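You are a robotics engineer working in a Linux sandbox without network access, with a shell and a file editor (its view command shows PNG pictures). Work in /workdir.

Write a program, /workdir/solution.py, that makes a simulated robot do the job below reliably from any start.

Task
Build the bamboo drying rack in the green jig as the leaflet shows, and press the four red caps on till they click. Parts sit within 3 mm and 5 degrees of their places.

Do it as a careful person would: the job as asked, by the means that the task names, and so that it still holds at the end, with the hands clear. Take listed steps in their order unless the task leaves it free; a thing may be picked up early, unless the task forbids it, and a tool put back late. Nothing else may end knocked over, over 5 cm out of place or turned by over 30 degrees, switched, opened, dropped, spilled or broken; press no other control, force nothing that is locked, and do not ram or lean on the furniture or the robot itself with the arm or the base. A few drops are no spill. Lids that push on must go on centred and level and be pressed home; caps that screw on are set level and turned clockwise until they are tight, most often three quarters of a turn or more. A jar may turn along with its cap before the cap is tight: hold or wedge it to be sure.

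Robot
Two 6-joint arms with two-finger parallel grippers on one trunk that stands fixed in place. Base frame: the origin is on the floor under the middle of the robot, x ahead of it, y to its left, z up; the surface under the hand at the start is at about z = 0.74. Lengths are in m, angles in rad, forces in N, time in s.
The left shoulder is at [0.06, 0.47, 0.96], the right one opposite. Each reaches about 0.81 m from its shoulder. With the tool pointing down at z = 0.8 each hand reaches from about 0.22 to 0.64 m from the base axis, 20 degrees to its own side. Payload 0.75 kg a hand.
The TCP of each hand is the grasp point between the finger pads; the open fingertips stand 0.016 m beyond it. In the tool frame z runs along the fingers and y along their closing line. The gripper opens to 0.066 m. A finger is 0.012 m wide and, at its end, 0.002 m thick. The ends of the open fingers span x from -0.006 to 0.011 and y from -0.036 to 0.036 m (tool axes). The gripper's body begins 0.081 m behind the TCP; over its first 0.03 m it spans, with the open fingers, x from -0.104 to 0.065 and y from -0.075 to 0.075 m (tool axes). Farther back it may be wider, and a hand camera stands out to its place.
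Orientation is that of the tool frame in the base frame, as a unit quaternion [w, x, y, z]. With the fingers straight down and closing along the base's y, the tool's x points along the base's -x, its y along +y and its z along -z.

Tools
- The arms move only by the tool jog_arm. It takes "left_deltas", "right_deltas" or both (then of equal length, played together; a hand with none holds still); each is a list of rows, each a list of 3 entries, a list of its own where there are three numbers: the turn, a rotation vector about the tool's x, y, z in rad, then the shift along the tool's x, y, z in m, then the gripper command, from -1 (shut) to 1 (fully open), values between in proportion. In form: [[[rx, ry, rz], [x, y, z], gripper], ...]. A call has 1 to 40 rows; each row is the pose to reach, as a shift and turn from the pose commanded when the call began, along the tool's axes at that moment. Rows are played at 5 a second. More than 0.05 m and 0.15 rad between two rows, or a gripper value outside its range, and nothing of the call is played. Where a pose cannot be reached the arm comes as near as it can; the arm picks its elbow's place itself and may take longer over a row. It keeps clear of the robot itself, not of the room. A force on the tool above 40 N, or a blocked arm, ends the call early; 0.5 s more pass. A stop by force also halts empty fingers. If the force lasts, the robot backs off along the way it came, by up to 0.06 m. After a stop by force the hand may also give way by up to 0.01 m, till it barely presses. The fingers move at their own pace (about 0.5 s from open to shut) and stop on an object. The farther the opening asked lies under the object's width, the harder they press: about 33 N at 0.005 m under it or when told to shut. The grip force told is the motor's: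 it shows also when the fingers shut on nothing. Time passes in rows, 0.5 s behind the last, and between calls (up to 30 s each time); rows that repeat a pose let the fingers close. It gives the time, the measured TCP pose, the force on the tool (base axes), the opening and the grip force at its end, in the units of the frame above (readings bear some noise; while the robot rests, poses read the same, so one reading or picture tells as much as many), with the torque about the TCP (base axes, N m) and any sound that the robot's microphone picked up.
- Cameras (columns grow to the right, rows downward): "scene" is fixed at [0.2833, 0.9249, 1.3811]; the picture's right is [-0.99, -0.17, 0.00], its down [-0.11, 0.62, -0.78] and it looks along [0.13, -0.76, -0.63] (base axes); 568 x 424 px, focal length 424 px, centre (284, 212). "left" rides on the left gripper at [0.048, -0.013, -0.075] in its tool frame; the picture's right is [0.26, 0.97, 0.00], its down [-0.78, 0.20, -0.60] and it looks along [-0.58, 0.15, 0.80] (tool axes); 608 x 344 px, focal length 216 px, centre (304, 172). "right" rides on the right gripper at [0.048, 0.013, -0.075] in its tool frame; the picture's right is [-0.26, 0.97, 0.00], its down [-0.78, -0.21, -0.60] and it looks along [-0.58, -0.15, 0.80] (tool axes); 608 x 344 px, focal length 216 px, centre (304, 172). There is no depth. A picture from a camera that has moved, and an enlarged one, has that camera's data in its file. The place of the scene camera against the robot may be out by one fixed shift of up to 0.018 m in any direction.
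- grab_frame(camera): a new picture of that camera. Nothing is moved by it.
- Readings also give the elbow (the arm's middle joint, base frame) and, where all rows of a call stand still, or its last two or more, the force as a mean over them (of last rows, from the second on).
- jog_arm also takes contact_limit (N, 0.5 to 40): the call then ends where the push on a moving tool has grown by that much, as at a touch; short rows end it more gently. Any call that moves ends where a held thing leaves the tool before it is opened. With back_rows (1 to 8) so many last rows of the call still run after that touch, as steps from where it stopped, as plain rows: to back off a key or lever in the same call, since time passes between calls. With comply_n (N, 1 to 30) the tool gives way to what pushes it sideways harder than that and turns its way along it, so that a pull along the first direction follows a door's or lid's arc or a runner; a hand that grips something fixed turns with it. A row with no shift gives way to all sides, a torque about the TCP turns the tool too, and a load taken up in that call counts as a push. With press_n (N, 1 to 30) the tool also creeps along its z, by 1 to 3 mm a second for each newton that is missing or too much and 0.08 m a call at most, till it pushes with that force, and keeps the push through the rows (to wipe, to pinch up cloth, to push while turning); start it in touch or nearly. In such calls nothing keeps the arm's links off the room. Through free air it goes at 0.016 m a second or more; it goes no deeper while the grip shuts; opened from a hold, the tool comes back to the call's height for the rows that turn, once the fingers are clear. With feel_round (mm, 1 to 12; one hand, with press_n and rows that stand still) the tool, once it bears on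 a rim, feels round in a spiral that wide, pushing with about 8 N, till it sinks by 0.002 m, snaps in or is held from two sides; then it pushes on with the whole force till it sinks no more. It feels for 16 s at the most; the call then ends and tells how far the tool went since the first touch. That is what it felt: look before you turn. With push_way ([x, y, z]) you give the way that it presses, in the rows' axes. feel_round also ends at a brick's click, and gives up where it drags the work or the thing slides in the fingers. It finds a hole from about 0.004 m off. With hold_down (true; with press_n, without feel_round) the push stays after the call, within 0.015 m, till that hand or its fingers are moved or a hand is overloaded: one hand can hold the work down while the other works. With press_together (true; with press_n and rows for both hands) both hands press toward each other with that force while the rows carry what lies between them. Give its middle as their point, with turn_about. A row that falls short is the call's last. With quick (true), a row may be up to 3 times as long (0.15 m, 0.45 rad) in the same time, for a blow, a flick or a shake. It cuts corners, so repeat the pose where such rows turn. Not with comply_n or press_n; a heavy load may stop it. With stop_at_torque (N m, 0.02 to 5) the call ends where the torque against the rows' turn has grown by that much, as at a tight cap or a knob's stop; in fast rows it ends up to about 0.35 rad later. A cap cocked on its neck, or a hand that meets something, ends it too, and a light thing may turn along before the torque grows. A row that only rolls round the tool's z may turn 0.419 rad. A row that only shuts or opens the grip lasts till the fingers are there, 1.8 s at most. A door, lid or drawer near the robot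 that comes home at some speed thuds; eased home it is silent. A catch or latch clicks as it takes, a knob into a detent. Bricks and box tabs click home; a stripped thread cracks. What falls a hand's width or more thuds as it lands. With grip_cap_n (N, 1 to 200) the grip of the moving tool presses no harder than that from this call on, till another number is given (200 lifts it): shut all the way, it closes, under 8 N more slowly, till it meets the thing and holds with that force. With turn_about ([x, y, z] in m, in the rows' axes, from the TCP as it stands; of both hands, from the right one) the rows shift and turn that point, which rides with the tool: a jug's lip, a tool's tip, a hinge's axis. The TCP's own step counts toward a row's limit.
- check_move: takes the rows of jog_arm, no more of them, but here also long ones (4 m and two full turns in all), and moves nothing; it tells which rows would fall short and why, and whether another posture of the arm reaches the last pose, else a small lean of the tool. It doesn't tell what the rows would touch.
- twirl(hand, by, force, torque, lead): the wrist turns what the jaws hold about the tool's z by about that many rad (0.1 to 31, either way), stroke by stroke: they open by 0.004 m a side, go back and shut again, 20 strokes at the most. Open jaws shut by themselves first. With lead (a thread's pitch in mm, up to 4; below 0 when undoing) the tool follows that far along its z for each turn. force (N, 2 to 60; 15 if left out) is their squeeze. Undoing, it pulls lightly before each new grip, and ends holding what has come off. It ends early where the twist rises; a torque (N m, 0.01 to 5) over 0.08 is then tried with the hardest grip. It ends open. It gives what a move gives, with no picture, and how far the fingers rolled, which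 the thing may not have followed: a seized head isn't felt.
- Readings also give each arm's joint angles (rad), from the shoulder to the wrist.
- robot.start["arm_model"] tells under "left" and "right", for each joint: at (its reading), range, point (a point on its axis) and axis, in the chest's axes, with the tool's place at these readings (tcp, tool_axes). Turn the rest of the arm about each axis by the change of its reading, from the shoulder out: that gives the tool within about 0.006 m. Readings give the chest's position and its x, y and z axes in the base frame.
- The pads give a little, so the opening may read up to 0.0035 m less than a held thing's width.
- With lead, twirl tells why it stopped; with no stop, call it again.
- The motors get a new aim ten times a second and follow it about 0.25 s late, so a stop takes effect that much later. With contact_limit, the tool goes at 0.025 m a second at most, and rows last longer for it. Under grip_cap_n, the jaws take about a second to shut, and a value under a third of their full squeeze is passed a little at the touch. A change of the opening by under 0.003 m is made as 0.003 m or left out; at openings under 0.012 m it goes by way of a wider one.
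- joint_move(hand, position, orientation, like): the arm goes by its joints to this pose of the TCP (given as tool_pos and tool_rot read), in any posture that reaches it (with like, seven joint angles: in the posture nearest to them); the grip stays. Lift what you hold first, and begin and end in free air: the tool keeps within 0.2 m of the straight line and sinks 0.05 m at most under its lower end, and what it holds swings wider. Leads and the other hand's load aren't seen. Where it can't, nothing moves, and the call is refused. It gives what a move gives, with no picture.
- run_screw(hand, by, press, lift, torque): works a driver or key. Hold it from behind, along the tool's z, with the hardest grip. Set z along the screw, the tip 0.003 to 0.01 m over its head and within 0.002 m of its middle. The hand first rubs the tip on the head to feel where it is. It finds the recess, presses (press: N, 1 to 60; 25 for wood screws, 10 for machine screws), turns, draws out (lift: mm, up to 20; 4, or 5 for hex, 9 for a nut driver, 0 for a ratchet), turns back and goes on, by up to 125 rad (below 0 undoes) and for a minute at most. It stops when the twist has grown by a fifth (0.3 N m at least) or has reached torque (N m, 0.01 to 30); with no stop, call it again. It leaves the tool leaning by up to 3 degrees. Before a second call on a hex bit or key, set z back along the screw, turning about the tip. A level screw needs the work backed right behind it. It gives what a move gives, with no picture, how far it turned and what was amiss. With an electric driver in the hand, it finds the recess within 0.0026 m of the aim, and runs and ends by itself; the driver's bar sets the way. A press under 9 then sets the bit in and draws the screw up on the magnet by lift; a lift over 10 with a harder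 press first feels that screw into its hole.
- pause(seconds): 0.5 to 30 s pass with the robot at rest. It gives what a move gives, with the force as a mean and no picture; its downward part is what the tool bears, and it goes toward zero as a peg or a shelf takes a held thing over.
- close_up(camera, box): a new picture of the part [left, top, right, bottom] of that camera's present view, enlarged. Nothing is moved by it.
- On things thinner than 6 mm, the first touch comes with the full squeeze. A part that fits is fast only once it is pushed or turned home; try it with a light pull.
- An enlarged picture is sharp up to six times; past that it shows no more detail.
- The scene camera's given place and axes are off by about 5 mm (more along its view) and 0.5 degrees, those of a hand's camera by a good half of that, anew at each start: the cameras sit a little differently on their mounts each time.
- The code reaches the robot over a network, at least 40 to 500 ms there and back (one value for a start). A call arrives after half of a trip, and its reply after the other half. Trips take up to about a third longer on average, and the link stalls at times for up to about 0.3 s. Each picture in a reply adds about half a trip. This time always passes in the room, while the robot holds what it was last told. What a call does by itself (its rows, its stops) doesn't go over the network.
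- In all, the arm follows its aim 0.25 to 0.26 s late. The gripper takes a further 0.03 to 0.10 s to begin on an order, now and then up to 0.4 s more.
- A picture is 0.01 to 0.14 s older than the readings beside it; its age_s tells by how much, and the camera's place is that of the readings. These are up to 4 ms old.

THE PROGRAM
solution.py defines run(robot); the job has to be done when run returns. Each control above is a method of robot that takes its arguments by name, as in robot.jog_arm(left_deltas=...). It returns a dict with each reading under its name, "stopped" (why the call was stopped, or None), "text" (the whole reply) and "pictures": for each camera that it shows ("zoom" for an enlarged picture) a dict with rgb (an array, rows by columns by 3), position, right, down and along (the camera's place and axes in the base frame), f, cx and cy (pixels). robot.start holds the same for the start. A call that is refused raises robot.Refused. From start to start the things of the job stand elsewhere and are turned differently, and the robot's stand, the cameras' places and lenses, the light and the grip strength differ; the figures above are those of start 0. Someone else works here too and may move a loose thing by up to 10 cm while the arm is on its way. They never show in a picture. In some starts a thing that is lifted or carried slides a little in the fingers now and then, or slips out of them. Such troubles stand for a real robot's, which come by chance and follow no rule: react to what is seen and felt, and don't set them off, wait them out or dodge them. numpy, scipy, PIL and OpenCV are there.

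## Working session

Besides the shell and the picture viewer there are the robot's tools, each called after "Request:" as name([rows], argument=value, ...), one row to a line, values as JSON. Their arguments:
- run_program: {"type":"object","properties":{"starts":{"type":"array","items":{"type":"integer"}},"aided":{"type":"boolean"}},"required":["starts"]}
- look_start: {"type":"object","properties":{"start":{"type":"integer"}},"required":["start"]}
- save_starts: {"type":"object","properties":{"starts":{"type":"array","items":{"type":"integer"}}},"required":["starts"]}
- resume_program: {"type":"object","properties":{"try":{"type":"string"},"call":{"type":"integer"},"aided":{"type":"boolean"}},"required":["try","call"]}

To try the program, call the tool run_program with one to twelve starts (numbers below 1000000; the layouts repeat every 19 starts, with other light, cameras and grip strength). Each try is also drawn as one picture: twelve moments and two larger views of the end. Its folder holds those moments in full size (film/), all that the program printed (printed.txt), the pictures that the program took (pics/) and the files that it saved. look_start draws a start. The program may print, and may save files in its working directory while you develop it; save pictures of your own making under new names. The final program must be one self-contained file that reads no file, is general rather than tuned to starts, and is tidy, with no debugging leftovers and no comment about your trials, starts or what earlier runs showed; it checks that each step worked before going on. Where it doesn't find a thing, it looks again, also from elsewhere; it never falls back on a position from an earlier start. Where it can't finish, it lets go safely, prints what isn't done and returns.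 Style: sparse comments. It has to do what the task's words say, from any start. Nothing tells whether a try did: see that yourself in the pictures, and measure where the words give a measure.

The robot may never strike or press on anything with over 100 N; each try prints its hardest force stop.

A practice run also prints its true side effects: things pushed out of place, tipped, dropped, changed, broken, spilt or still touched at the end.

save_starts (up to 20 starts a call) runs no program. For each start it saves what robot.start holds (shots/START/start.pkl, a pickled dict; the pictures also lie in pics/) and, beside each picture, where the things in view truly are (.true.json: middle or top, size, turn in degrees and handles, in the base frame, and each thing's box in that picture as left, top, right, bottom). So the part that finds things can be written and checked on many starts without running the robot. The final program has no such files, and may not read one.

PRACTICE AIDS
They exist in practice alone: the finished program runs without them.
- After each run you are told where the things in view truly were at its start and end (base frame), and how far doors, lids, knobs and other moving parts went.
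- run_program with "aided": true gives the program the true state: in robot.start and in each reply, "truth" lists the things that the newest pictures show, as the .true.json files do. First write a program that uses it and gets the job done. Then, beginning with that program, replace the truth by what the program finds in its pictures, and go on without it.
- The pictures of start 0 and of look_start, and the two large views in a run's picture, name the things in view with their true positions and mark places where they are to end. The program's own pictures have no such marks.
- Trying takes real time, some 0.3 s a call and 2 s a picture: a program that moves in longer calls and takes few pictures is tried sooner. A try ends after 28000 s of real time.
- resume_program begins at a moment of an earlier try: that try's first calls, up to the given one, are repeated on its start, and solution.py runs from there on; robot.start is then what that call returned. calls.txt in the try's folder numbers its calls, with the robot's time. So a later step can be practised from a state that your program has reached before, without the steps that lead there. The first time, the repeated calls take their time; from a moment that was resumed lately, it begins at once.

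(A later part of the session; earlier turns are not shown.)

```bash
cd /workdir && cat dev/src/i_build.py
```

```text
# ---------------------------------------------------------------- handling

# How far above its seat a part first meets what guides it in, and how far from its middle those guides are.
ENTRY = {"foot": 0.006, "rail": 0.036, "slat": 0.008, "cover": 0.02, "cap": 0.012}
GUIDE_X = {"rail": HOLE_X, "slat": DOWEL_X, "cover": HOLE_X, "cap": 0.0}
RUN_UP = 0.018
PINCH = TIP - [0, 0, 0.005]
PUSH = (0, 0.25, 0.5, 0.75, 1, 1, 1, 1, 1, 0.67, 0.33, 0, 0)
SWINGS = np.array([1, 1, -1, -1, 1, 1, -1, -1, 0]) * 1.2 * DEG
# A foot goes in with one corner first: that corner's x, y and z in mm, roll and pitch in degrees, push and weight in N.
SLIDE = [(-2.5, -2.5, 1.5, 12, 2.3, 0, 0), (1.5, 1.5, 0, 12, 2.3, 0, 1.5), (1.5, 1.5, 0, 12, 1, 3.5, 2.5),
         (1, 1.5, 0, 0, 0, 2.5, 5), (0, 0, 0, 0, 0, 0, 4)]
# How a part may lie off between the pads: held firmly, pivoted, slid, and held by a dowel or by its corners.
FIRM = np.array([1.2 * MM, 0.5 * MM, 1 * MM, 1.2 * DEG, 0.7 * DEG, 0.4 * DEG])
PIVOTED = np.array([1.2 * MM, 0.5 * MM, 1.2 * MM, 1.2 * DEG, 6 * DEG, 0.4 * DEG])
SLID = np.array([10 * MM, 0.6 * MM, 4 * MM, 2 * DEG, 4 * DEG, 0.5 * DEG])
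ASKEW = np.array([5 * MM, 5 * MM, 4 * MM, 12 * DEG, 6 * DEG, 4 * DEG])
CAP_HELD = [np.array([2.5 * MM, 0.4 * MM, 2.5 * MM, DEG, pitch * DEG, 0.4 * DEG]) for pitch in (0.7, 15)]
COCKED = np.cos(8 * DEG)
SEARCH = np.array([(0, 0), (1, 1), (-1, -1), (0, 0), (1, -1), (-1, 1)]) * MM


def clicked(arm):
    return max(arm.heard.rfind("snap"), arm.heard.rfind("click")) > arm.heard.rfind("pop")


def pinched(part, held, gap):
    """The pose in the hand, centred between the pads and squared up to them."""
    x, _, z = apply(inv(held), PINCH)
    if part.kind == "cap" or part.kind == "foot" and gap < 0.015:
        pinch, closing = [round(x / DOWEL_X) * DOWEL_X, 0, z], held[1, :3] * [1, 1, 0]
    else:
        pinch, closing = [x, 0, part.shape.height / 2], held[1, :3] * [0, 1, abs(held[1, 2]) > 0.15]
    R = rot(np.cross(held[:3, :3] @ unit(closing), [0, 1, 0])) @ held[:3, :3]
    return pose(R, apply(held, pinch) * [1, 0, 1] - R @ pinch)


class Builder(Planner):
    """Takes, carries and seats the parts."""

    def __init__(self, robot):
        super().__init__(robot)
        self.held = None
        self.origin = None
        self.search = cycle(SEARCH)
        self.play = 1.2 * MM

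    def target(self, kind, seat):
        """The seat, moved to suit the parts under it as they really lie."""
        T = self.jig @ seat
        if kind == "foot":
            return T
        if kind == "slat":
            guides = [apply(rail.T, [k * NOTCH_PITCH, 0, 0.008]) for rail in self.placed("rail") for k in range(-2, 3)]
        else:
            guides = [apply(foot.T, [x, 0, 0.05]) for foot in self.placed("foot") for x in (-DOWEL_X, DOWEL_X)]
        local = apply(inv(T), guides)
        if kind == "cap":
            return T @ shift(*local[norm(local[:, :2], axis=1).argmin(), :2])
        a, b = sorted(local[np.abs(local[:, 1]) < 0.02, :2].tolist())
        x, y = np.mean([a, b], axis=0)
        return T @ pose(rz(np.arctan2(b[1] - a[1], b[0] - a[0])), (x / 2 if kind == "slat" else x, y, 0))

    def lower(self, arm, goal, entry=0.0, within=None):
        """Steers down to the entry above the goal, and lingers there until it is within so much sideways.

        Ends at a touch; returns the height that is left."""
        free, lingered, asked, last = 0.8 + 1.2 / norm(arm.tool[:2, 3] - arm.shoulder[:2]), 0, 0.0, None
        for _ in range(60):
            tool = arm.tool
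            miss, turn = goal[:3, 3] - tool[:3, 3], rotvec(goal[:3, :3] @ tool[:3, :3].T)
            left = -miss[2]
            trace("lower", arm, miss, turn, free)
            if asked and last[0] - left > 0.7 * asked:
                free = max(free, min(arm.force[2], free + 0.7))
                arm.note_trail(last[1])
            elif arm.force[2] > free + (6 if last is None else 2.5):
                break
            aligned = within is None or lingered > 6 or norm(miss[:2]) + 0.07 * abs(turn[2]) < within
            if left < entry + 0.5 * MM or within and aligned and left < entry + 3 * MM:
                break
            asked, last = min(np.clip((left - entry) / 3, 1.5 * MM, 6 * MM), left + 0.3 * MM), (left, arm.q)
            if not aligned and left < entry + 4 * MM:
                asked, lingered = 0, lingered + 1
            asked += np.clip(-arm.lag, 0, 4 * MM)
            arm.nudge(np.r_[0.6 * miss[:2], -asked], 0.6 * turn * (norm(turn) > 0.23 * DEG))
        return left

    def sink(self, arm, goal):
        """Goes straight down until it bears on something; returns the height that is left above the goal."""
        firm, last = 4 + 1.2 / norm(arm.tool[:2, 3] - arm.shoulder[:2]), np.inf
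        for _ in range(20):
            left = arm.tool[2, 3] - goal[2, 3]
            trace("lower", arm, goal[:3, 3] - arm.tool[:3, 3], np.zeros(3), firm)
            if left < 0 or arm.force[2] > firm + 6 * (last - left > 1.5 * MM):
                break
            arm.nudge([0, 0, -np.clip(left / 2, 3 * MM, 6 * MM)])
            last = left
        return left

    def slide(self, arm, goal):
        """Steers sideways to the goal."""
        way = unit((goal - arm.tool)[:3, 3] * [1, 1, 0])
        arm.take_up(way)
        for _ in range(12):
            miss = (goal - arm.tool)[:3, 3] * [1, 1, 0]
            trace("lower", arm, goal[:3, 3] - arm.tool[:3, 3], np.zeros(3), 1)
            if miss @ way < 0.3 * MM:
                break
            arm.nudge(0.5 * miss + 0.2 * MM * way)

    def draw_out(self, arm, goal):
        """Steers straight up to the goal, turning evenly on the way."""
        if norm((goal - arm.tool)[:2, 3]) > 1.5 * MM:
            self.slide(arm, goal)
        arm.take_up((0, 0, 1))
        for _ in range(30):
            miss = goal[:3, 3] - arm.tool[:3, 3]
            trace("lower", arm, miss, np.zeros(3), 0)
            if miss[2] < 0:
                break
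            turn = rotvec(goal[:3, :3] @ arm.tool[:3, :3].T)
            arm.nudge(np.r_[0.6 * miss[:2], 3 * MM], turn * min(0.5, 4 * MM / miss[2]))

    def stir(self, arm, part, rim, held):
        """Bears lightly on the rim and circles wider and wider. Tells whether both ends dropped in, and the hold."""
        arm.nudge([0, 0, (rim - arm.tool @ held)[2, 3] - MM], rows=2)
        start, push = arm.command, arm.yielding(np.array([0, 0, -2.5]))
        out = unit((start[:3, 3] - arm.shoulder) * [1, 1, 0])
        axes = np.array([5 * MM * out, np.cross([0, 0, 9 * MM], out)])
        level = (rim @ inv(held))[2, 3]
        for lap in range(7):
            path = []
            for i, swing in enumerate(SWINGS * (part.kind != "cap")):
                t = lap + (i + 1) / len(SWINGS)
                step = min(t / 5, 1) * np.array([np.cos(np.pi * t), np.sin(np.pi * t)]) @ axes
                path.append(moved(start, min(t, 1) * push + np.r_[step[:2], -0.5 * MM * t, 0, 0, swing]))
            arm.play(path)
            trace("peck", part.kind, "stirred", arm.tool[2, 3] - level)
            if arm.tool[2, 3] < level - 3.5 * MM:
                held = self.in_hand(arm, part, arm.picture())
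                T = inv(rim) @ arm.tool @ held
                tilt = GUIDE_X[part.kind] * abs(T[2, 0])
                trace("peck", part.kind, "high end", T[2, 3] + tilt)
                if part.kind == "cap" and T[2, 2] < COCKED or tilt > 6 * MM and T[2, 3] + tilt > -2 * MM:
                    break
                if T[2, 3] + tilt < -2 * MM:
                    return True, held
        return False, held

    def check_hold(self, arm):
        if arm.gap < 0.003:
            raise Trouble(f"the {arm.hand} hand is empty")

    def check_place(self, arm, part):
        """Makes sure, from close by, that the part still lies where it was measured, and refines that."""
        view, shape, round_part = arm.picture(), part.shape, part.kind == "cap"
        others = nearby(self.things(part), part.T)
        spread = as_it_lies(np.array([0.0025 if round_part else 0.001, 0.0025, 0.001, 0.02, 0.005, 0.01]), part.T)
        fit = Fit(shape, part.T, [view], spread, others, (5, 3, 1.5))
        colours = resemblance([view], crest(shape, fit.T), shape.material, (shape, fit.T), [])[1]
        colour, bare = colours[shape.material], colours[TABLE]
        if part.kind == "foot":
            colour, bare = max(colour, resemblance([view], shape.pegs, DOWEL, (shape, fit.T), [])[1][DOWEL], 0.3), 0
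        off = (apply(fit.T, shape.core) - apply(part.T, shape.core)) * [1, 1, 0]
        gone = fit.share + colour < 0.75 or bare > 0.12 and fit.share < 0.88
        trace("pregrasp", part, fit, bare, colour)
        if not round_part:
            off -= np.outer(off @ part.T[:3, 0], part.T[:3, 0])
            slid = slid_along(view, shape, fit, others)
            if slid is not fit:
                gone, part.T = True, slid.T
        if gone or norm(off, axis=1).max() > 0.006:
            raise Trouble(f"a {part.kind} has been moved")
        part.T = shift(*off.mean(0)) @ part.T

    def rise(self, arm):
        arm.take_up((0, 0, 1))
        arm.move(shift(z=0.03) @ arm.tool, arm.raised(arm.tool, self.clear_height), pace=0.02)

    def bring(self, arm, goal):
        """Carries what the hand holds to the goal, well above the dowels; a foot held by its dowel hangs low."""
        self.travel(arm, goal, self.clear_height + (0.055 if 0.003 < arm.gap < 0.015 else 0.015))

    def grasp(self, part, way):
        arm = way.arm
        self.take_over(arm)
        self.failed.append(as_gripped(part) @ way.grip)
        for arm.opening in (way.opening, 2 * part.shape.bounds[1, 1] + 0.007):
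            self.travel(arm, shift(z=0.03 + part.shape.height / 2) @ as_gripped(part) @ way.grip, self.clear_height)
            self.check_place(arm, part)
            if self.lower(arm, as_gripped(part) @ way.grip) < 0.004:
                break
        else:
            raise Trouble(f"the fingers did not get round a {part.kind}")
        self.check_place(arm, part)
        arm.set_fingers(0)
        self.check_hold(arm)
        self.held, self.origin = pinched(part, inv(arm.tool) @ part.T, arm.gap), None
        trace("picked", arm, part, self.held)
        self.failed[-1] = way.end @ way.grip

    def pick(self, part, way):
        self.grasp(part, way)
        self.origin = way.arm.tool
        self.rise(way.arm)

    def in_hand(self, arm, part, view):
        """Measures how the part lies between the fingers."""
        self.check_hold(arm)
        tool = view.tool()
        turn = pose(rz(np.arctan2(-self.held[1, 0], self.held[1, 1]) * (part.kind == "cap")))
        guess, others = tool @ self.held @ turn, nearby(self.things(part), tool)
        askew = part.kind != "cap" and (arm.gap < 0.015 or abs(self.held[1, 2]) > 0.15)
        pivot = apply(inv(guess) @ tool, PINCH)
        fit = firm = Fit(part.shape, guess, [view], FIRM, others, (4, 2, 1), pivot=pivot)
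        trace("in_hand", "in_hand", fit, guess)
        for spread, x, gain in ((ASKEW if askew else PIVOTED, 0, 0.05), *((SLID, x, 0.2) for x in (0, -0.008, 0.008))):
            if fit.share + gain > 0.98:
                break
            loose = Fit(part.shape, guess, [view], spread, others, (12, 8, 4, 2, 1), guess @ shift(x), pivot=pivot)
            trace("in_hand", "   try %.0f" % (spread[0] * 1e3), loose, guess)
            if loose.share > fit.share + gain and loose.support > fit.support + 4:
                fit = loose
                trace("in_hand", "LOOSE %.0f" % (spread[0] * 1e3), fit, guess)
        if fit.share < 0.35:
            raise Trouble(f"a {part.kind} has shifted in the hand")
        T = fit.T
        if part.kind == "cap":
            T = self.cap_in_hand(arm, shift(*apply(T, pivot) - apply(guess, pivot)) @ guess, pivot)
        held = inv(tool) @ T @ inv(turn)
        if fit is not firm or part.kind == "cap":
            self.held = pinched(part, held, arm.gap)
        return held

    def cap_in_hand(self, arm, guess, pivot):
        """Only an enlarged picture tells how near the camera a cap is, and whether it has turned between the pads."""
        cap = SHAPES["cap"]
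        view = self.frame(arm, apply(guess, np.vstack([circle(0, 0.0095, z)[0] for z in (0, cap.height)])), 10)
        straight, turned = (Fit(cap, guess, [view], spread, reaches=(4, 2, 1), pivot=pivot) for spread in CAP_HELD)
        trace("in_hand", "   cap", straight, guess)
        trace("in_hand", "   cap turned", turned, guess)
        fit = turned if (inv(guess) @ turned.T)[2, 2] < COCKED and turned.share > straight.share - 0.05 else straight
        return fit.T if fit.share > 0.6 else guess

    def let_go(self, arm, opening):
        self.failed.pop()
        arm.set_fingers(opening)
        self.rise(arm)

    def lay_down(self, part, way):
        arm = way.arm
        self.bring(arm, shift(z=0.07) @ way.end @ way.grip)
        held = self.in_hand(arm, part, arm.picture())
        flat = rolled(held, part.shape, -roll_of(way.end @ way.grip @ held)) if part.kind in THIN else held
        goal = way.end @ inv(flat)
        arm.move(shift(z=0.03) @ goal, pace=0.02)
        self.lower(arm, goal, 0.003)
        self.sink(arm, shift(z=-0.014) @ goal)
        part.T = arm.tool @ flat
        part.T[2, 3] = part.T[2, 3] if part.kind in THIN else way.end[2, 3]
        arm.take_up()
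        self.let_go(arm, way.opening)

    def topple(self, part, way):
        """Sets a part that has tipped over on an edge, past its balance, and draws the fingers away."""
        arm, goal = way.arm, way.end @ toppling(part, way.turns) @ way.grip
        self.bring(arm, shift(z=0.05) @ goal)
        self.check_hold(arm)
        self.lower(arm, goal, 0.003)
        self.sink(arm, shift(z=-0.002) @ goal)
        arm.take_up()
        arm.set_fingers(arm.gap + 0.008)
        arm.move(arm.tool @ shift(z=-0.025), pace=0.005)
        self.let_go(arm, arm.opening)
        part.T = lying(way.end, part.shape, quarters(part.T) - way.turns)

    def sight(self, arm, part):
        """One picture tells how the part lies in the hand and by how much its seat lies off."""
        view = arm.picture()
        held = self.in_hand(arm, part, view)
        off = self.anchor(view, part, held=[(part.shape, view.tool() @ held)])
        trace("anchor", off, self.jig, part, view.tool() @ held)
        return held, off

    def tipped(self, end, held, signs):
        corner = signs * [SHAPES["foot"].length / 2, HALF_WIDTH, 0]
        return [end @ shift(*corner + signs * at * MM) @ pose(ry(signs[0] * pitch * DEG) @ rx(-signs[1] * roll * DEG))
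                @ shift(*-corner) @ inv(held) for *at, roll, pitch, _, _ in SLIDE]

    def slide_in(self, arm, part, end, held):
        """Sets one corner of a foot into the pocket, slides it up to the walls and lays it flat."""
        corners = [np.array([1 if inv(held)[0, 3] > 0 else -1, side, 1]) for side in (-1, 1)]
        corner = min(corners, key=lambda signs: arm.effort(self.tipped(end, held, signs)[0]))
        arm.move(shift(z=0.006 + RUN_UP) @ self.tipped(end, held, corner)[0], pace=0.015)
        held, off = self.sight(arm, part)
        path = self.tipped(off @ end, held, corner)
        self.lower(arm, path[0])
        self.origin = None
        toward = unit((path[1] - path[0])[:3, 3] * [1, 1, 0])
        for T, (*_, push, weight) in zip(path[1:], SLIDE[1:]):
            arm.glide(arm.motor_pose(T, push * toward - [0, 0, weight])[0], (0.25, 0.5, 0.75, 1, 1))
            trace("slide", arm, T)
        return inv(off) @ arm.tool @ held

    def press(self, arm, goal):
        """Pushes straight down, harder and harder, till the cap clicks.

        Each push begins and ends in one call, since nothing is heard between calls."""
        for push in (9, 13, 17, 22, 27, 32):
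            if clicked(arm) or arm.tool[2, 3] < goal[2, 3] - 3 * MM:
                break
            T = shift(z=arm.tool[2, 3] - goal[2, 3]) @ goal
            rest, pushed = (arm.motor_pose(T, [0, 0, -force])[0] for force in (2, push))
            arm.play([rest @ twist(untwist(inv(rest) @ pushed) * t) for t in PUSH])
            trace("press", arm, goal)

    def insert(self, arm, part, end, held):
        """Lowers the part into its seat; where it stays on the rim, lifts it and tries again."""
        kind, entry, origin = part.kind, ENTRY[part.kind], self.origin
        arm.heard = ""
        for aside in (np.zeros(2), next(self.search), next(self.search)):
            above = shift(z=entry + RUN_UP) @ end @ inv(held)
            arm.move(shift(z=0.02) @ above, above, pace=0.01)
            held, off = self.sight(arm, part)
            seat = off @ end
            aside = aside - 0.4 * MM * unit(arm.tool[:2, 3] - arm.shoulder[:2])
            self.lower(arm, shift(*aside) @ seat @ inv(held), entry + 0.5 * MM, MM)
            self.origin = None
            entered, held = self.stir(arm, part, shift(z=entry) @ seat, held)
            goal = shift(z=2 * MM * (kind == "cover")) @ seat @ inv(held)
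            if entered:
                arm.take_up((0, 0, -1))
                left = self.lower(arm, goal, 1 * MM)
                if left > (4 if kind == "cap" else 2) * MM:
                    left = self.sink(arm, goal)
                trace("peck", kind, "in", left)
                entered = left < min(entry - 4 * MM, 8 * MM)
                if kind == "cap":
                    arm.take_up()
                    held = self.in_hand(arm, part, arm.picture())
                    T = inv(seat) @ arm.tool @ held
                    entered = entered and T[2, 2] > COCKED and norm(T[:2, 3]) < 5 * MM
            if entered or clicked(arm):
                if kind == "cap":
                    self.press(arm, goal)
                return inv(off) @ arm.tool @ held
            self.draw_out(arm, shift(z=entry + 2 * MM) @ arm.tool if kind == "cap" else shift(z=entry + 6 * MM) @ goal)
            self.origin = origin
        raise Trouble(f"a {kind} did not go in")

    def centre(self, arm, part, end):
        """Slides a slat along its notches to the middle."""
        held = inv(arm.tool) @ part.T
        for left in range(4, -1, -1):
            arm.take_up()
            miss = (end - arm.tool @ held)[:3, 3] @ end[:3, 0]
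            trace("lower", arm, miss * end[:3, 0], np.zeros(3), 2)
            if not left or abs(miss) < 0.7 * MM:
                break
            self.slide(arm, shift(*miss * end[:3, 0]) @ arm.tool)
        return arm.tool @ held

    def fit_in(self, part, way, seat):
        arm = way.arm
        self.bring(arm, shift(z=ENTRY[part.kind] + 0.05) @ way.end @ inv(self.held))
        held = self.in_hand(arm, part, arm.picture())
        part.T = (self.slide_in if part.kind == "foot" else self.insert)(arm, part, way.end, held)
        if part.kind == "slat":
            part.T = self.centre(arm, part, way.end)
        else:
            arm.take_up()
        trace("seated", arm, part, way.end)
        self.let_go(arm, min(way.opening, 0.04))
        if part.kind == "cap" and clicked(arm):
            part.seat = seat

    def press_home(self, arm, part, target):
        """Presses with the shut fingertips on a cap that stands on its dowel; tells whether it is home."""
        tools = target @ shift(z=0.013) @ grips("cap")[0]
        goal = tools[(grips("cap")[1] + arm.effort(tools)).argmin()]
        self.take_over(arm)
        arm.opening, arm.heard = 0, ""
        self.travel(arm, shift(z=0.03) @ goal, self.clear_height)
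        self.lower(arm, goal)
        self.press(arm, goal)
        self.rise(arm)
        if not clicked(arm):
            self.measure(part, self.views_of(arm, part))
        return clicked(arm) or norm((part.T - target)[:3, 3]) < 4 * MM

    def sits(self, part, seat, lengthwise=3.5 * MM):
        T = inv(self.jig @ seat) @ part.T
        x, y, z = np.abs(T[:3, 3])
        half = part.shape.length / 2
        highest = T[2, 3] + half * abs(T[2, 0]) + HALF_WIDTH * abs(T[2, 1])
        return x < lengthwise and max(y + half * abs(T[1, 0]), z, highest) < 3.5 * MM

    def refine(self, part, guess, views):
        """Fits a part that is known to lie flat in its seat."""
        spread = np.array([(3 if part.kind == "slat" else 0.7) * MM, 0.7 * MM, 0.2 * MM, 0.002, 0.001, 0.004])
        others = nearby(self.things(part), guess)
        part.T = Fit(part.shape, guess, views, spread, others, (2, 1), part.T, 0.2 * MM).T

    def judge(self, part, seat, views):
        """Measures a part that lies at the seat; it counts as placed if it sits there."""
        left_at, part.seat = part.T, None
        part.T = target = min(variants(part.kind, self.target(part.kind, seat)), key=lambda T: norm(T - left_at))
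        self.measure(part, views, left_at, slack=0.35 * MM)
        if self.sits(part, seat):
            self.refine(part, target, views)
            if part.kind != "slat" or abs((inv(target) @ part.T)[0, 3]) < self.play:
                part.seat = seat
        trace("verify", self, part, seat)

    def follow_guides(self, views):
        """Feet and rails have some play, so they are measured again."""
        for part in self.placed("foot") + self.placed("rail"):
            self.refine(part, part.T, views)

    def verify(self, arm, part, seat):
        views = self.views_of(arm, part)
        for view in views:
            self.anchor(view, part)
        self.judge(part, seat, views)
        if part.placed and part.kind in ("rail", "slat", "cover"):
            self.follow_guides(views)

    def review(self):
        """Looks the rack over; a slat or a top part that has left its seat counts as loose again."""
        placed = [part for kind in SHAPES for part in self.placed(kind)]
        if not placed:
            return
        arm, views = self.nearest_arm(self.jig[:3, 3]), []
        for side in (-1, 1):
            half = [(x, side * y, 0.03) for x in np.linspace(-0.1, 0.1, 6) for y in np.linspace(0, 0.135, 4)]
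            views += self.look_twice(arm, apply(self.jig, half), -side * self.jig[:3, 1], 0.22)
        for view in views:
            self.anchor(view, *placed)
        self.follow_guides(views)
        kind = placed[-1].kind if self.open_seats() else "slat"
        for part in self.placed(kind) if kind != "cap" else ():
            with suppress(Trouble):
                self.judge(part, part.seat, views)

    def choose(self, kind, target):
        for wide in (None, False, True):
            if wide is not None:
                self.survey(wide, [(kind, target)])
            if self.loose(kind):
                parts = [part for part in self.loose(kind) if overlap(target, part.T, kind)] or self.loose(kind)
                ways = [(self.direct(part, target), part) for part in parts]
                return min(ways, key=lambda w: w[0].cost if w[0] else 100 + norm(w[1].middle - target[:3, 3]))
        raise Missing(f"no {kind} was found")

    def step(self, kind, seat):
        """Brings one part a step nearer to the seat."""
        target = self.target(kind, seat)
        way, part = self.choose(kind, target)
        arm = way.arm if way else self.nearest_arm(part.middle)
        if kind != "cap" and norm(part.T[:3, 3] - target[:3, 3]) < 0.005:
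            self.verify(arm, part, seat)
        else:
            self.measure(part, self.views_of(arm, part, heading(part.T @ way.grip) + np.pi if way else None))
        if kind == "cap" and norm(part.T[:2, 3] - target[:2, 3]) < 0.008 and self.press_home(arm, part, target):
            part.T, part.seat = target, seat
        if part.placed:
            return
        way = self.direct(part, target, self.grip_costs(part))
        trace("way", part, way, "direct")
        if way and kind == "slat" and self.sits(part, seat, 0.012):
            self.grasp(part, way)
            part.T = self.centre(way.arm, part, way.end)
            self.let_go(way.arm, min(way.opening, 0.04))
        elif kind == "slat" and self.placed("cover"):
            raise Missing("a slat is out of place under the covers")
        elif way:
            self.dead_ends.clear()
            self.pick(part, way)
            self.fit_in(part, way, seat)
        elif not self.draw_aside(part):
            self.pass_on(part, target)
        if way and kind != "cap":
            self.verify(way.arm, part, seat)

    def draw_aside(self, part):
        way = self.way_out(part)
        trace("way", part, way, "aside")
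        if way:
            self.grasp(part, way)
            part.T = way.end
            self.let_go(way.arm, way.opening)
        return way is not None

    def pass_on(self, part, target):
        if abs(roll_of(part.T)) < 12 * DEG:
            self.dead_ends.append(part.T)
        way = self.detour(part, target, self.grip_costs(part))
        trace("way", part, way, "relay")
        if way is None:
            raise Trouble(f"a {part.kind} is out of reach")
        self.pick(part, way)
        (self.topple if quarters(part.T) else self.lay_down)(part, way)

    def fetch_ahead(self):
        """Brings near those caps that the rack would put out of reach."""
        for part in self.loose("cap"):
            if self.carry(part, part.T, variants("cap", part.T), later=True):
                continue
            try:
                self.measure(part, self.views_of(self.nearest_arm(part.middle), part))
                self.pass_on(part, self.jig @ SEATS[-1][1])
            except Trouble as trouble:
                print(f"Trouble: {trouble}.")
                self.free_hands()

    def free_hands(self):
        """Puts back what is still held, unless it has entered its seat; opens both hands and raises them."""
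        for arm in self.arms.values():
            for attempt in range(4):
                try:
                    if arm.opening == 0 and arm.gap > 0.003 and self.origin is not None and attempt < 2:
                        self.bring(arm, shift(z=0.04) @ self.origin)
                        self.lower(arm, self.origin)
                    if arm.opening == 0:
                        arm.set_fingers(0.04)
                    if arm.tool[2, 3] < self.clear_height - 0.02:
                        arm.nudge([0, 0, self.clear_height - arm.command[2, 3]], rows=8)
                    break
                except Trouble as trouble:
                    print(f"Trouble: {trouble}.")

    def open_seats(self, count=None):
        return [(kind, seat) for kind, seat in SEATS[:count] if not any(part.seat is seat for part in self.parts)]

    def fill(self, count):
        """Fills the first so many seats in their order."""
        tries, lost = Counter(), False
        while self.open_seats(count):
            kind, seat = self.open_seats(count)[0]
            tries[id(seat)] += 1
            if tries[id(seat)] > 12:
                raise Missing(f"a {kind} could not be seated")
            try:
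                if lost:
                    self.free_hands()
                    self.review()
                    self.survey(expected=[(kind, self.jig @ seat)])
                lost = False
                self.step(*self.open_seats(count)[0])
            except Trouble as trouble:
                print(f"Trouble: {trouble}.")
                lost = True

    def persist(self, action):
        for _ in range(3):
            try:
                return action()
            except Trouble as trouble:
                print(f"Trouble: {trouble}.")
                self.free_hands()
        return action()

    def build(self):
        for action in (self.find_jig, self.calibrate, self.survey, self.fetch_ahead):
            self.persist(action)
        for count in (sum(kind in ("foot", "rail", "slat") for kind, _ in SEATS), len(SEATS)):
            for self.play in np.array([1.3, 1.6, 1.9, 2.2]) * MM:
                self.fill(count)
                self.persist(self.review)
                if not self.open_seats(count):
                    break
        self.fill(len(SEATS))


def run(robot):
    builder = Builder(robot)
    try:
        builder.build()
    except (Trouble, Missing, ValueError) as trouble:
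        print(f"Stopped: {trouble}.")
        builder.free_hands()
    for arm in builder.arms.values():
        with suppress(Trouble):
            builder.park(arm)
    left = [kind for kind, _ in builder.open_seats()]
    print(f"Not in place: {', '.join(left)}." if left else "The rack is built.")
```

```bash
cd /workdir && cat dev/src/h_plan.py && dev/build.sh
```

```text
# ---------------------------------------------------------------- grips

TIPPING = 12 * DEG
LEANS = np.arange(-20, 51, 5) * DEG
LAST_RESORT = 15
GRIP_OPENINGS = (0.044, 0.038, 0.033)
BODY = np.array([(x, y, -0.081) for x in np.linspace(-0.104, 0.065, 14) for y in np.linspace(-0.075, 0.075, 13)
                 if abs(x) < 0.045 or abs(y) < 0.04])
Carry = namedtuple("Carry", "cost arm grip end opening turns")


@lru_cache
def finger_points(opening):
    blade = [TIP + [x * (0.0055 + 0.22 * back), y * (0.003 + 0.5 * back), -back]
             for back in (0, 0.006, 0.013, 0.021, 0.03, 0.04, 0.055) for x in (-1, 0, 1) for y in (0, 1)]
    knuckle = [(a + 2 * b) / 3 for a in FINGER_HULLS[1] for b in FINGER_HULLS[1]]
    finger = np.vstack([blade, knuckle]) + [0, opening / 2, 0]
    return np.vstack([finger, finger * [1, -1, 1]])


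def grip_at(x, floor, yaw, lean, back):
    """The tool pose that has its pads, that far behind their tips, at x and the tips' lowest edge at the floor."""
    R = tool_turn(yaw, lean)
    z = floor + back * np.cos(lean) + 0.005 * abs(np.sin(lean))
    return pose(R, np.array([x, 0, z]) - R @ (TIP - [0, 0, back]))


@lru_cache
def grips(kind, style="flat"):
    """Tool poses in the frame by which the part is gripped, and their costs."""
    round_about, outward = np.arange(24) * np.pi / 12, LEANS[LEANS > -0.01]
    if kind == "cap" and style == "tipped":
        found = [(grip_at(0, 0.004 * (k % 2 == 0), k * np.pi / 2, lean, 0.004), 2 * (k % 2 == 0)) for k in range(4)
                 for lean in np.arange(-35, 51, 5) * DEG]
    elif kind == "cap":
        found = [(grip_at(0, 0.005, yaw, lean, 0.006), (lean / 0.4) ** 2) for yaw in round_about for lean in outward]
        found += [(grip_at(0, 0.009, yaw, lean * DEG, 0.005), LAST_RESORT) for yaw in round_about for lean in (50, 55)]
    elif style == "dowel":
        found = [(grip_at(x, 0.024, yaw, lean, 0.01), (lean / 0.5) ** 2 + 2 * np.cos(yaw) ** 2)
                 for x in (-DOWEL_X, DOWEL_X) for yaw in round_about for lean in outward]
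    else:
        floor, best = (0.001 if kind in THIN else 0.003), (0.021 if kind in ("rail", "cover") else 0)
        found = [(grip_at(x, floor, yaw, lean, 0.004), (lean / 0.45) ** 2 + ((abs(x) - best) / 0.028) ** 2
                  + 1.5 * (kind == "cover" and x * np.cos(yaw) >= 0))
                 for x in np.arange(-2, 3) * 0.021 for yaw in (0, np.pi) for lean in LEANS]
    return tuple(np.array(column) for column in zip(*found))


def variants(kind, T):
    count = 24 if kind == "cap" else 2
    return np.array([T @ pose(rz(2 * np.pi * i / count)) for i in range(count)])


def as_gripped(part):
    """The pose by which to set the fingers: a strip that lies rolled is taken across its corners."""
    roll = roll_of(part.T)
    if quarters(part.T):
        return shift(z=part.shape.height / 2 - 0.004) @ rolled(part.T, part.shape, -roll)
    if abs(roll) < 4 * DEG or part.kind not in THIN:
        return rolled(part.T, part.shape, -roll)
    if abs(roll) < 12 * DEG:
        return part.T
    kept = np.sign(roll) * np.clip(abs(roll) - 20 * DEG, 0, 20 * DEG)
    lowest = HALF_WIDTH * abs(np.sin(roll)) + part.shape.height / 2 * (np.cos(roll) - np.cos(kept))
    return shift(z=0.022 * abs(np.sin(kept)) - lowest) @ rolled(part.T, part.shape, kept - roll)


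def toppling(part, turns):
    """How a tipped part is held on its stop so that, let go, it topples by none or one quarter turn toward upright."""
    sides = np.array([part.shape.bounds[1, 1], part.shape.height / 2])
    high, wide = sides if quarters(part.T) % 2 else sides[::-1]
    angle = np.arctan(wide / high) + 12 * DEG
    if part.kind == "cap":
        angle = (62 if quarters(part.T) == 2 else 51) * DEG
    angle *= turns
    return pose(rx(-angle), (0, -0.007 * turns, high * np.cos(angle) + wide * abs(np.sin(angle)))) @ shift(z=-0.004)


class Planner(Bench):
    """Chooses arm and grip for a part, and a stop on the way where one hand cannot do it alone."""

    def __init__(self, robot):
        super().__init__(robot)
        self.failed = []
        self.dead_ends = []
        self.care = 1.0

    def doubt(self, tools):
        """Extra costs for tool poses like those in which something went wrong."""
        return sum(4 * np.exp(-(norm(tools[..., :3, 3] - T[:3, 3], axis=-1) / 0.018) ** 2
                              - 6 * (1 - (tools[..., :3, 1] @ T[:3, 1]) ** 2)) for T in self.failed)

    def room(self, tool, opening, things):
        """How much room the open hand has in that pose."""
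        fingers, body = apply(tool, finger_points(opening)), apply(tool, BODY)
        gaps = [body[:, 2].min() - self.table - 0.016]
        for shape, T in nearby(things, tool, 0.33):
            gaps += [shape.distance(apply(inv(T), fingers)).min(), shape.distance(apply(inv(T), body)).min() - 0.012]
        return min(gaps)

    def opening_for(self, tool, things):
        for margin in (0.004, 0.002, 0):
            for opening in GRIP_OPENINGS:
                if self.room(tool, opening, things) > margin:
                    return opening
        return None

    def reachable(self, arm, tool):
        return all(arm.posture(shift(z=z) @ tool, self.care) is not None for z in (0, self.clear_height - tool[2, 3]))

    def carry(self, part, start, ends, end_costs=0.0, style="flat", extra=0.0, later=False, turns=0):
        """The best way for one hand to bring the part from the start to one of the ends, or None.

        Later means: when the rack stands."""
        G, costs = grips(part.kind, style)
        H = toppling(part, turns) @ G if style == "tipped" else G
        above = (H[:, 2, :3] @ BODY.T).min(1) + H[:, 2, 3] > 0.015
        costs = np.where(above & (costs * self.care < LAST_RESORT), costs, np.inf)
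        arms, things = list(self.arms.values()), self.things(part)
        if later:
            things = self.things(part, *(other for other in self.parts if other.kind != "cap"))
            things += [(SHAPES[kind], self.jig @ seat) for kind, seat in SEATS if kind != "cap"]
        table = np.array([costs + extra + arm.effort(start @ G) + arm.effort(ends[:, None] @ H) for arm in arms])
        table += np.reshape(end_costs, (-1, 1)) + self.doubt(start @ G) + self.doubt(ends[:, None] @ H)
        rolls = [pose(rx(a)) for a in ((-TIPPING, TIPPING) if (part.kind, style) == ("foot", "flat") else (0,))]
        for _ in range(150):
            a, e, g = np.unravel_index(table.argmin(), table.shape)
            if not np.isfinite(table[a, e, g]):
                break
            opening = self.opening_for(start @ G[g], things) if self.reachable(arms[a], start @ G[g]) else None
            if opening is None:
                table[a, :, g] = np.inf
            elif (self.room(ends[e] @ H[g], 0.03, things) < -0.001
                  or not all(self.reachable(arms[a], ends[e] @ roll @ H[g]) for roll in rolls)):
                table[a, e, g] = np.inf
            else:
                return Carry(table[a, e, g], arms[a], G[g], ends[e], opening, turns)
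        return None

    def onward_costs(self, kind, stops, ends, end_costs=0.0):
        """What it costs to bring a part from each of the stops on to the best of the ends."""
        G, costs = grips(kind)
        return np.min([(costs + (arm.effort(ends[:, None] @ G) + np.reshape(end_costs, (-1, 1))).min(0)
                        + arm.effort(stops[:, None] @ G)).min(1) for arm in self.arms.values()], axis=0)

    def footprint(self, part, margin):
        length, width = part.shape.bounds[1, :2] + margin
        return np.array([(x, y, 0) for x in np.linspace(-length, length, int(length / 0.005) + 2)
                         for y in np.linspace(-width, width, int(width / 0.006) + 2)])

    def vacant(self, part, T, margin):
        P = np.vstack([apply(T, self.footprint(part, margin)) + [0, 0, z] for z in (0.004, part.shape.height - 0.004)])
        return all(shape.distance(apply(inv(S), P)).min() > 0.002 for shape, S in nearby(self.things(part), T))

    def rests(self, part):
        """Known places where the part can be laid down."""
        stops = []
        if part.kind == "foot":
            on_plate = [pose(rz(yaw), (x, y, 0)) for x in (-0.05, 0, 0.05) for y in np.arange(-3, 4) * 0.025
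                        for yaw in np.arange(24) * np.pi / 12]
            outline = self.footprint(part, 0)
            stops = [self.jig @ T for T in on_plate if (np.abs(apply(T, outline)[:, :2]) < [0.125, 0.15]).all()]
        if part.kind in THIN:
            on_teeth = [self.jig @ shift(0, k * NOTCH_PITCH, 0.034) for k in (-1.5, -0.5, 0.5, 1.5)]
            stops = [T for S in on_teeth * (part.kind == "slat") + self.bearers[part.kind]
                     for T in variants(part.kind, pose(rz(heading(S)), S[:3, 3]))]
        return [T for T in stops if self.vacant(part, T, 0.007)]

    def bare_spots(self, part, around):
        """Places on the bare table near a point, after a fresh look."""
        chart = Chart(around - 0.25, (0.5, 0.5), self.table, 0.004)
        for dx in (-0.07, 0.07):
            chart.add(self.look_down(around[0] + dx, around[1], 0.14))
        bare = cv2.blur(chart.evidence(TABLE, FOOT), (2, 2)) > 0
        margin = np.array([0.012, 0.022]) if part.kind != "cap" else 0.028 if quarters(part.T) else 0.012
        outline, stops = self.footprint(part, margin), []
        turns = [0] if part.kind == "cap" else np.arange(12) * np.pi / 6
        step = 0.01 if part.kind == "cap" else 0.025
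        near, far = max(around[0] - 0.15, self.jig[0, 3] - 0.05), min(around[0] + 0.15, self.jig[0, 3] + 0.2)
        for x in np.arange(near, far, step):
            for y in np.arange(-0.15, 0.15, step) + around[1]:
                for turn in turns:
                    T = pose(rz(turn), (x, y, self.table))
                    cells = (apply(T, outline)[:, :2] - chart.corner) / chart.cell + 0.5
                    i, j = np.clip(cells, 0, len(bare) - 1).astype(int).T
                    if bare[i, j].mean() > 0.97 and self.vacant(part, T, margin):
                        stops.append(T)
        return stops

    def relay(self, part, stops, target, extra, twice=False):
        """The best way to one of the stops from which the part can be taken to the target, or to a second stop."""
        for S in self.dead_ends:
            stops = [T for T in stops
                     if norm((T - S)[:2, 3]) > 0.015 or part.kind != "cap" and abs(T[:3, 0] @ S[:3, 1]) > 0.17]
        if not stops:
            return None
        kind, stops, ends = part.kind, np.array(stops), variants(part.kind, target)
        onward = self.onward_costs(kind, stops, ends)
        if twice:
            onward = self.onward_costs(kind, stops, stops, onward)
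            onward += 30 * norm(stops[:, :2, 3] - target[:2, 3], axis=1)
        style, turns = "tipped" if quarters(part.T) else "flat", 0 if twice else np.sign(quarters(part.T))
        order = np.argsort(onward + 1e-3 * norm(stops[:, :3, 3] - part.middle, axis=1))[:150 if kind == "cap" else 1200]
        stops, onward = stops[order], onward[order]
        if kind == "cap":
            stops, onward = np.concatenate([variants("cap", T) for T in stops]), np.repeat(onward, 24)
        for _ in range(10):
            way = self.carry(part, as_gripped(part), stops, onward, style, extra, turns=turns)
            if way is None and (kind, style) == ("foot", "flat"):
                way = self.carry(part, as_gripped(part), stops, onward, "dowel")
            if way is None and quarters(part.T) == 2:
                part.T = part.T @ pose(rz(np.pi / 5))
            elif way is None or twice or self.carry(part, way.end, ends, later=kind == "cap"):
                return way
            else:
                onward[norm(stops[:, :3, 3] - way.end[:3, 3], axis=1) < 0.005] = np.inf
        return None

    def detour(self, part, target, extra):
        """The way to a stop, for a part that no hand can take straight to the target."""
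        stops = self.rests(part)
        way = self.relay(part, stops, target, extra)
        places = np.array([self.jig[0, 3], self.jig[1, 3] / 2 - 0.1]), part.middle[:2]
        for around in places[::-1 if part.kind in ("rail", "cover") else 1]:
            if way is None:
                stops += self.bare_spots(part, around)
                way = self.relay(part, stops, target, extra)
        for self.care, twice in ((1.0, True), (0.2, False), (0.2, True)):
            way = way or self.relay(part, stops, target, extra, twice)
        self.care = 1.0
        return way

    def way_out(self, part):
        """For a strip that lies hemmed in: a shallow grip set off to one side, which draws it there as it shuts."""
        T, shape, things, ways = as_gripped(part), part.shape, self.things(part), []
        if part.kind in ("foot", "cap") or quarters(part.T) or self.carry(part, T, T[None]):
            return None
        along = np.minimum([0.021, 0.063, 0.105, 0.128], shape.length / 2 - 0.012)
        G = [grip_at(x, shape.height - 0.007, yaw, lean, 0.004)
             for x in np.r_[along, -along] for yaw in (0, np.pi) for lean in LEANS[::2]]
        for opening, gap, side in product((0.06, 0.046), (0.004, 0.002), (-1, 1)):
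            step = shift(y=side * (opening / 2 - HALF_WIDTH - gap))
            end = T @ step
            if not self.vacant(part, end, 0) or not self.carry(part, end, end[None]):
                continue
            for arm, grip in product(self.arms.values(), G):
                cost = arm.effort(end @ grip) + self.doubt(end @ grip) + 10 * abs(grip[0, 3]) + 2 * (1 + grip[2, 2])
                room = self.room(end @ grip, opening, things) if np.isfinite(cost) else 0
                if room > 0 and self.reachable(arm, end @ grip):
                    ways.append(Carry(cost - 1000 * min(room, gap), arm, step @ grip, end, opening, 0))
        return min(ways, key=lambda way: way.cost, default=None)

    def direct(self, part, target, extra=0.0):
        if abs(roll_of(part.T)) > 12 * DEG:
            return None
        return self.carry(part, as_gripped(part), variants(part.kind, target), extra=extra)

    def grip_costs(self, part):
        """Extra costs for fingers that would come down on clutter beside a cap, or hold a rolled strip off centre."""
        if part.kind in THIN and abs(roll_of(part.T)) > 12 * DEG and not quarters(part.T):
            return ((grips(part.kind)[0] @ [*TIP, 1])[:, 0] / 0.02) ** 2
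        if part.kind != "cap" or quarters(part.T):
            return 0.0
        tools = part.T @ grips("cap")[0]
        tips = TIP + [(x, s * y, 0) for x in (-0.005, 0.005) for y in (0.017, 0.023, 0.029) for s in (-1, 1)]
        P = np.array([apply(tool, tips) for tool in tools])
        P[..., 2] = part.T[2, 3]
        bare = [view.likeness(view.colours(view.project(P)))[..., [TABLE, FOOT]].sum(-1) for view in self.views]
        return 5 * (1 - np.max(bare, axis=0).mean(1))
```

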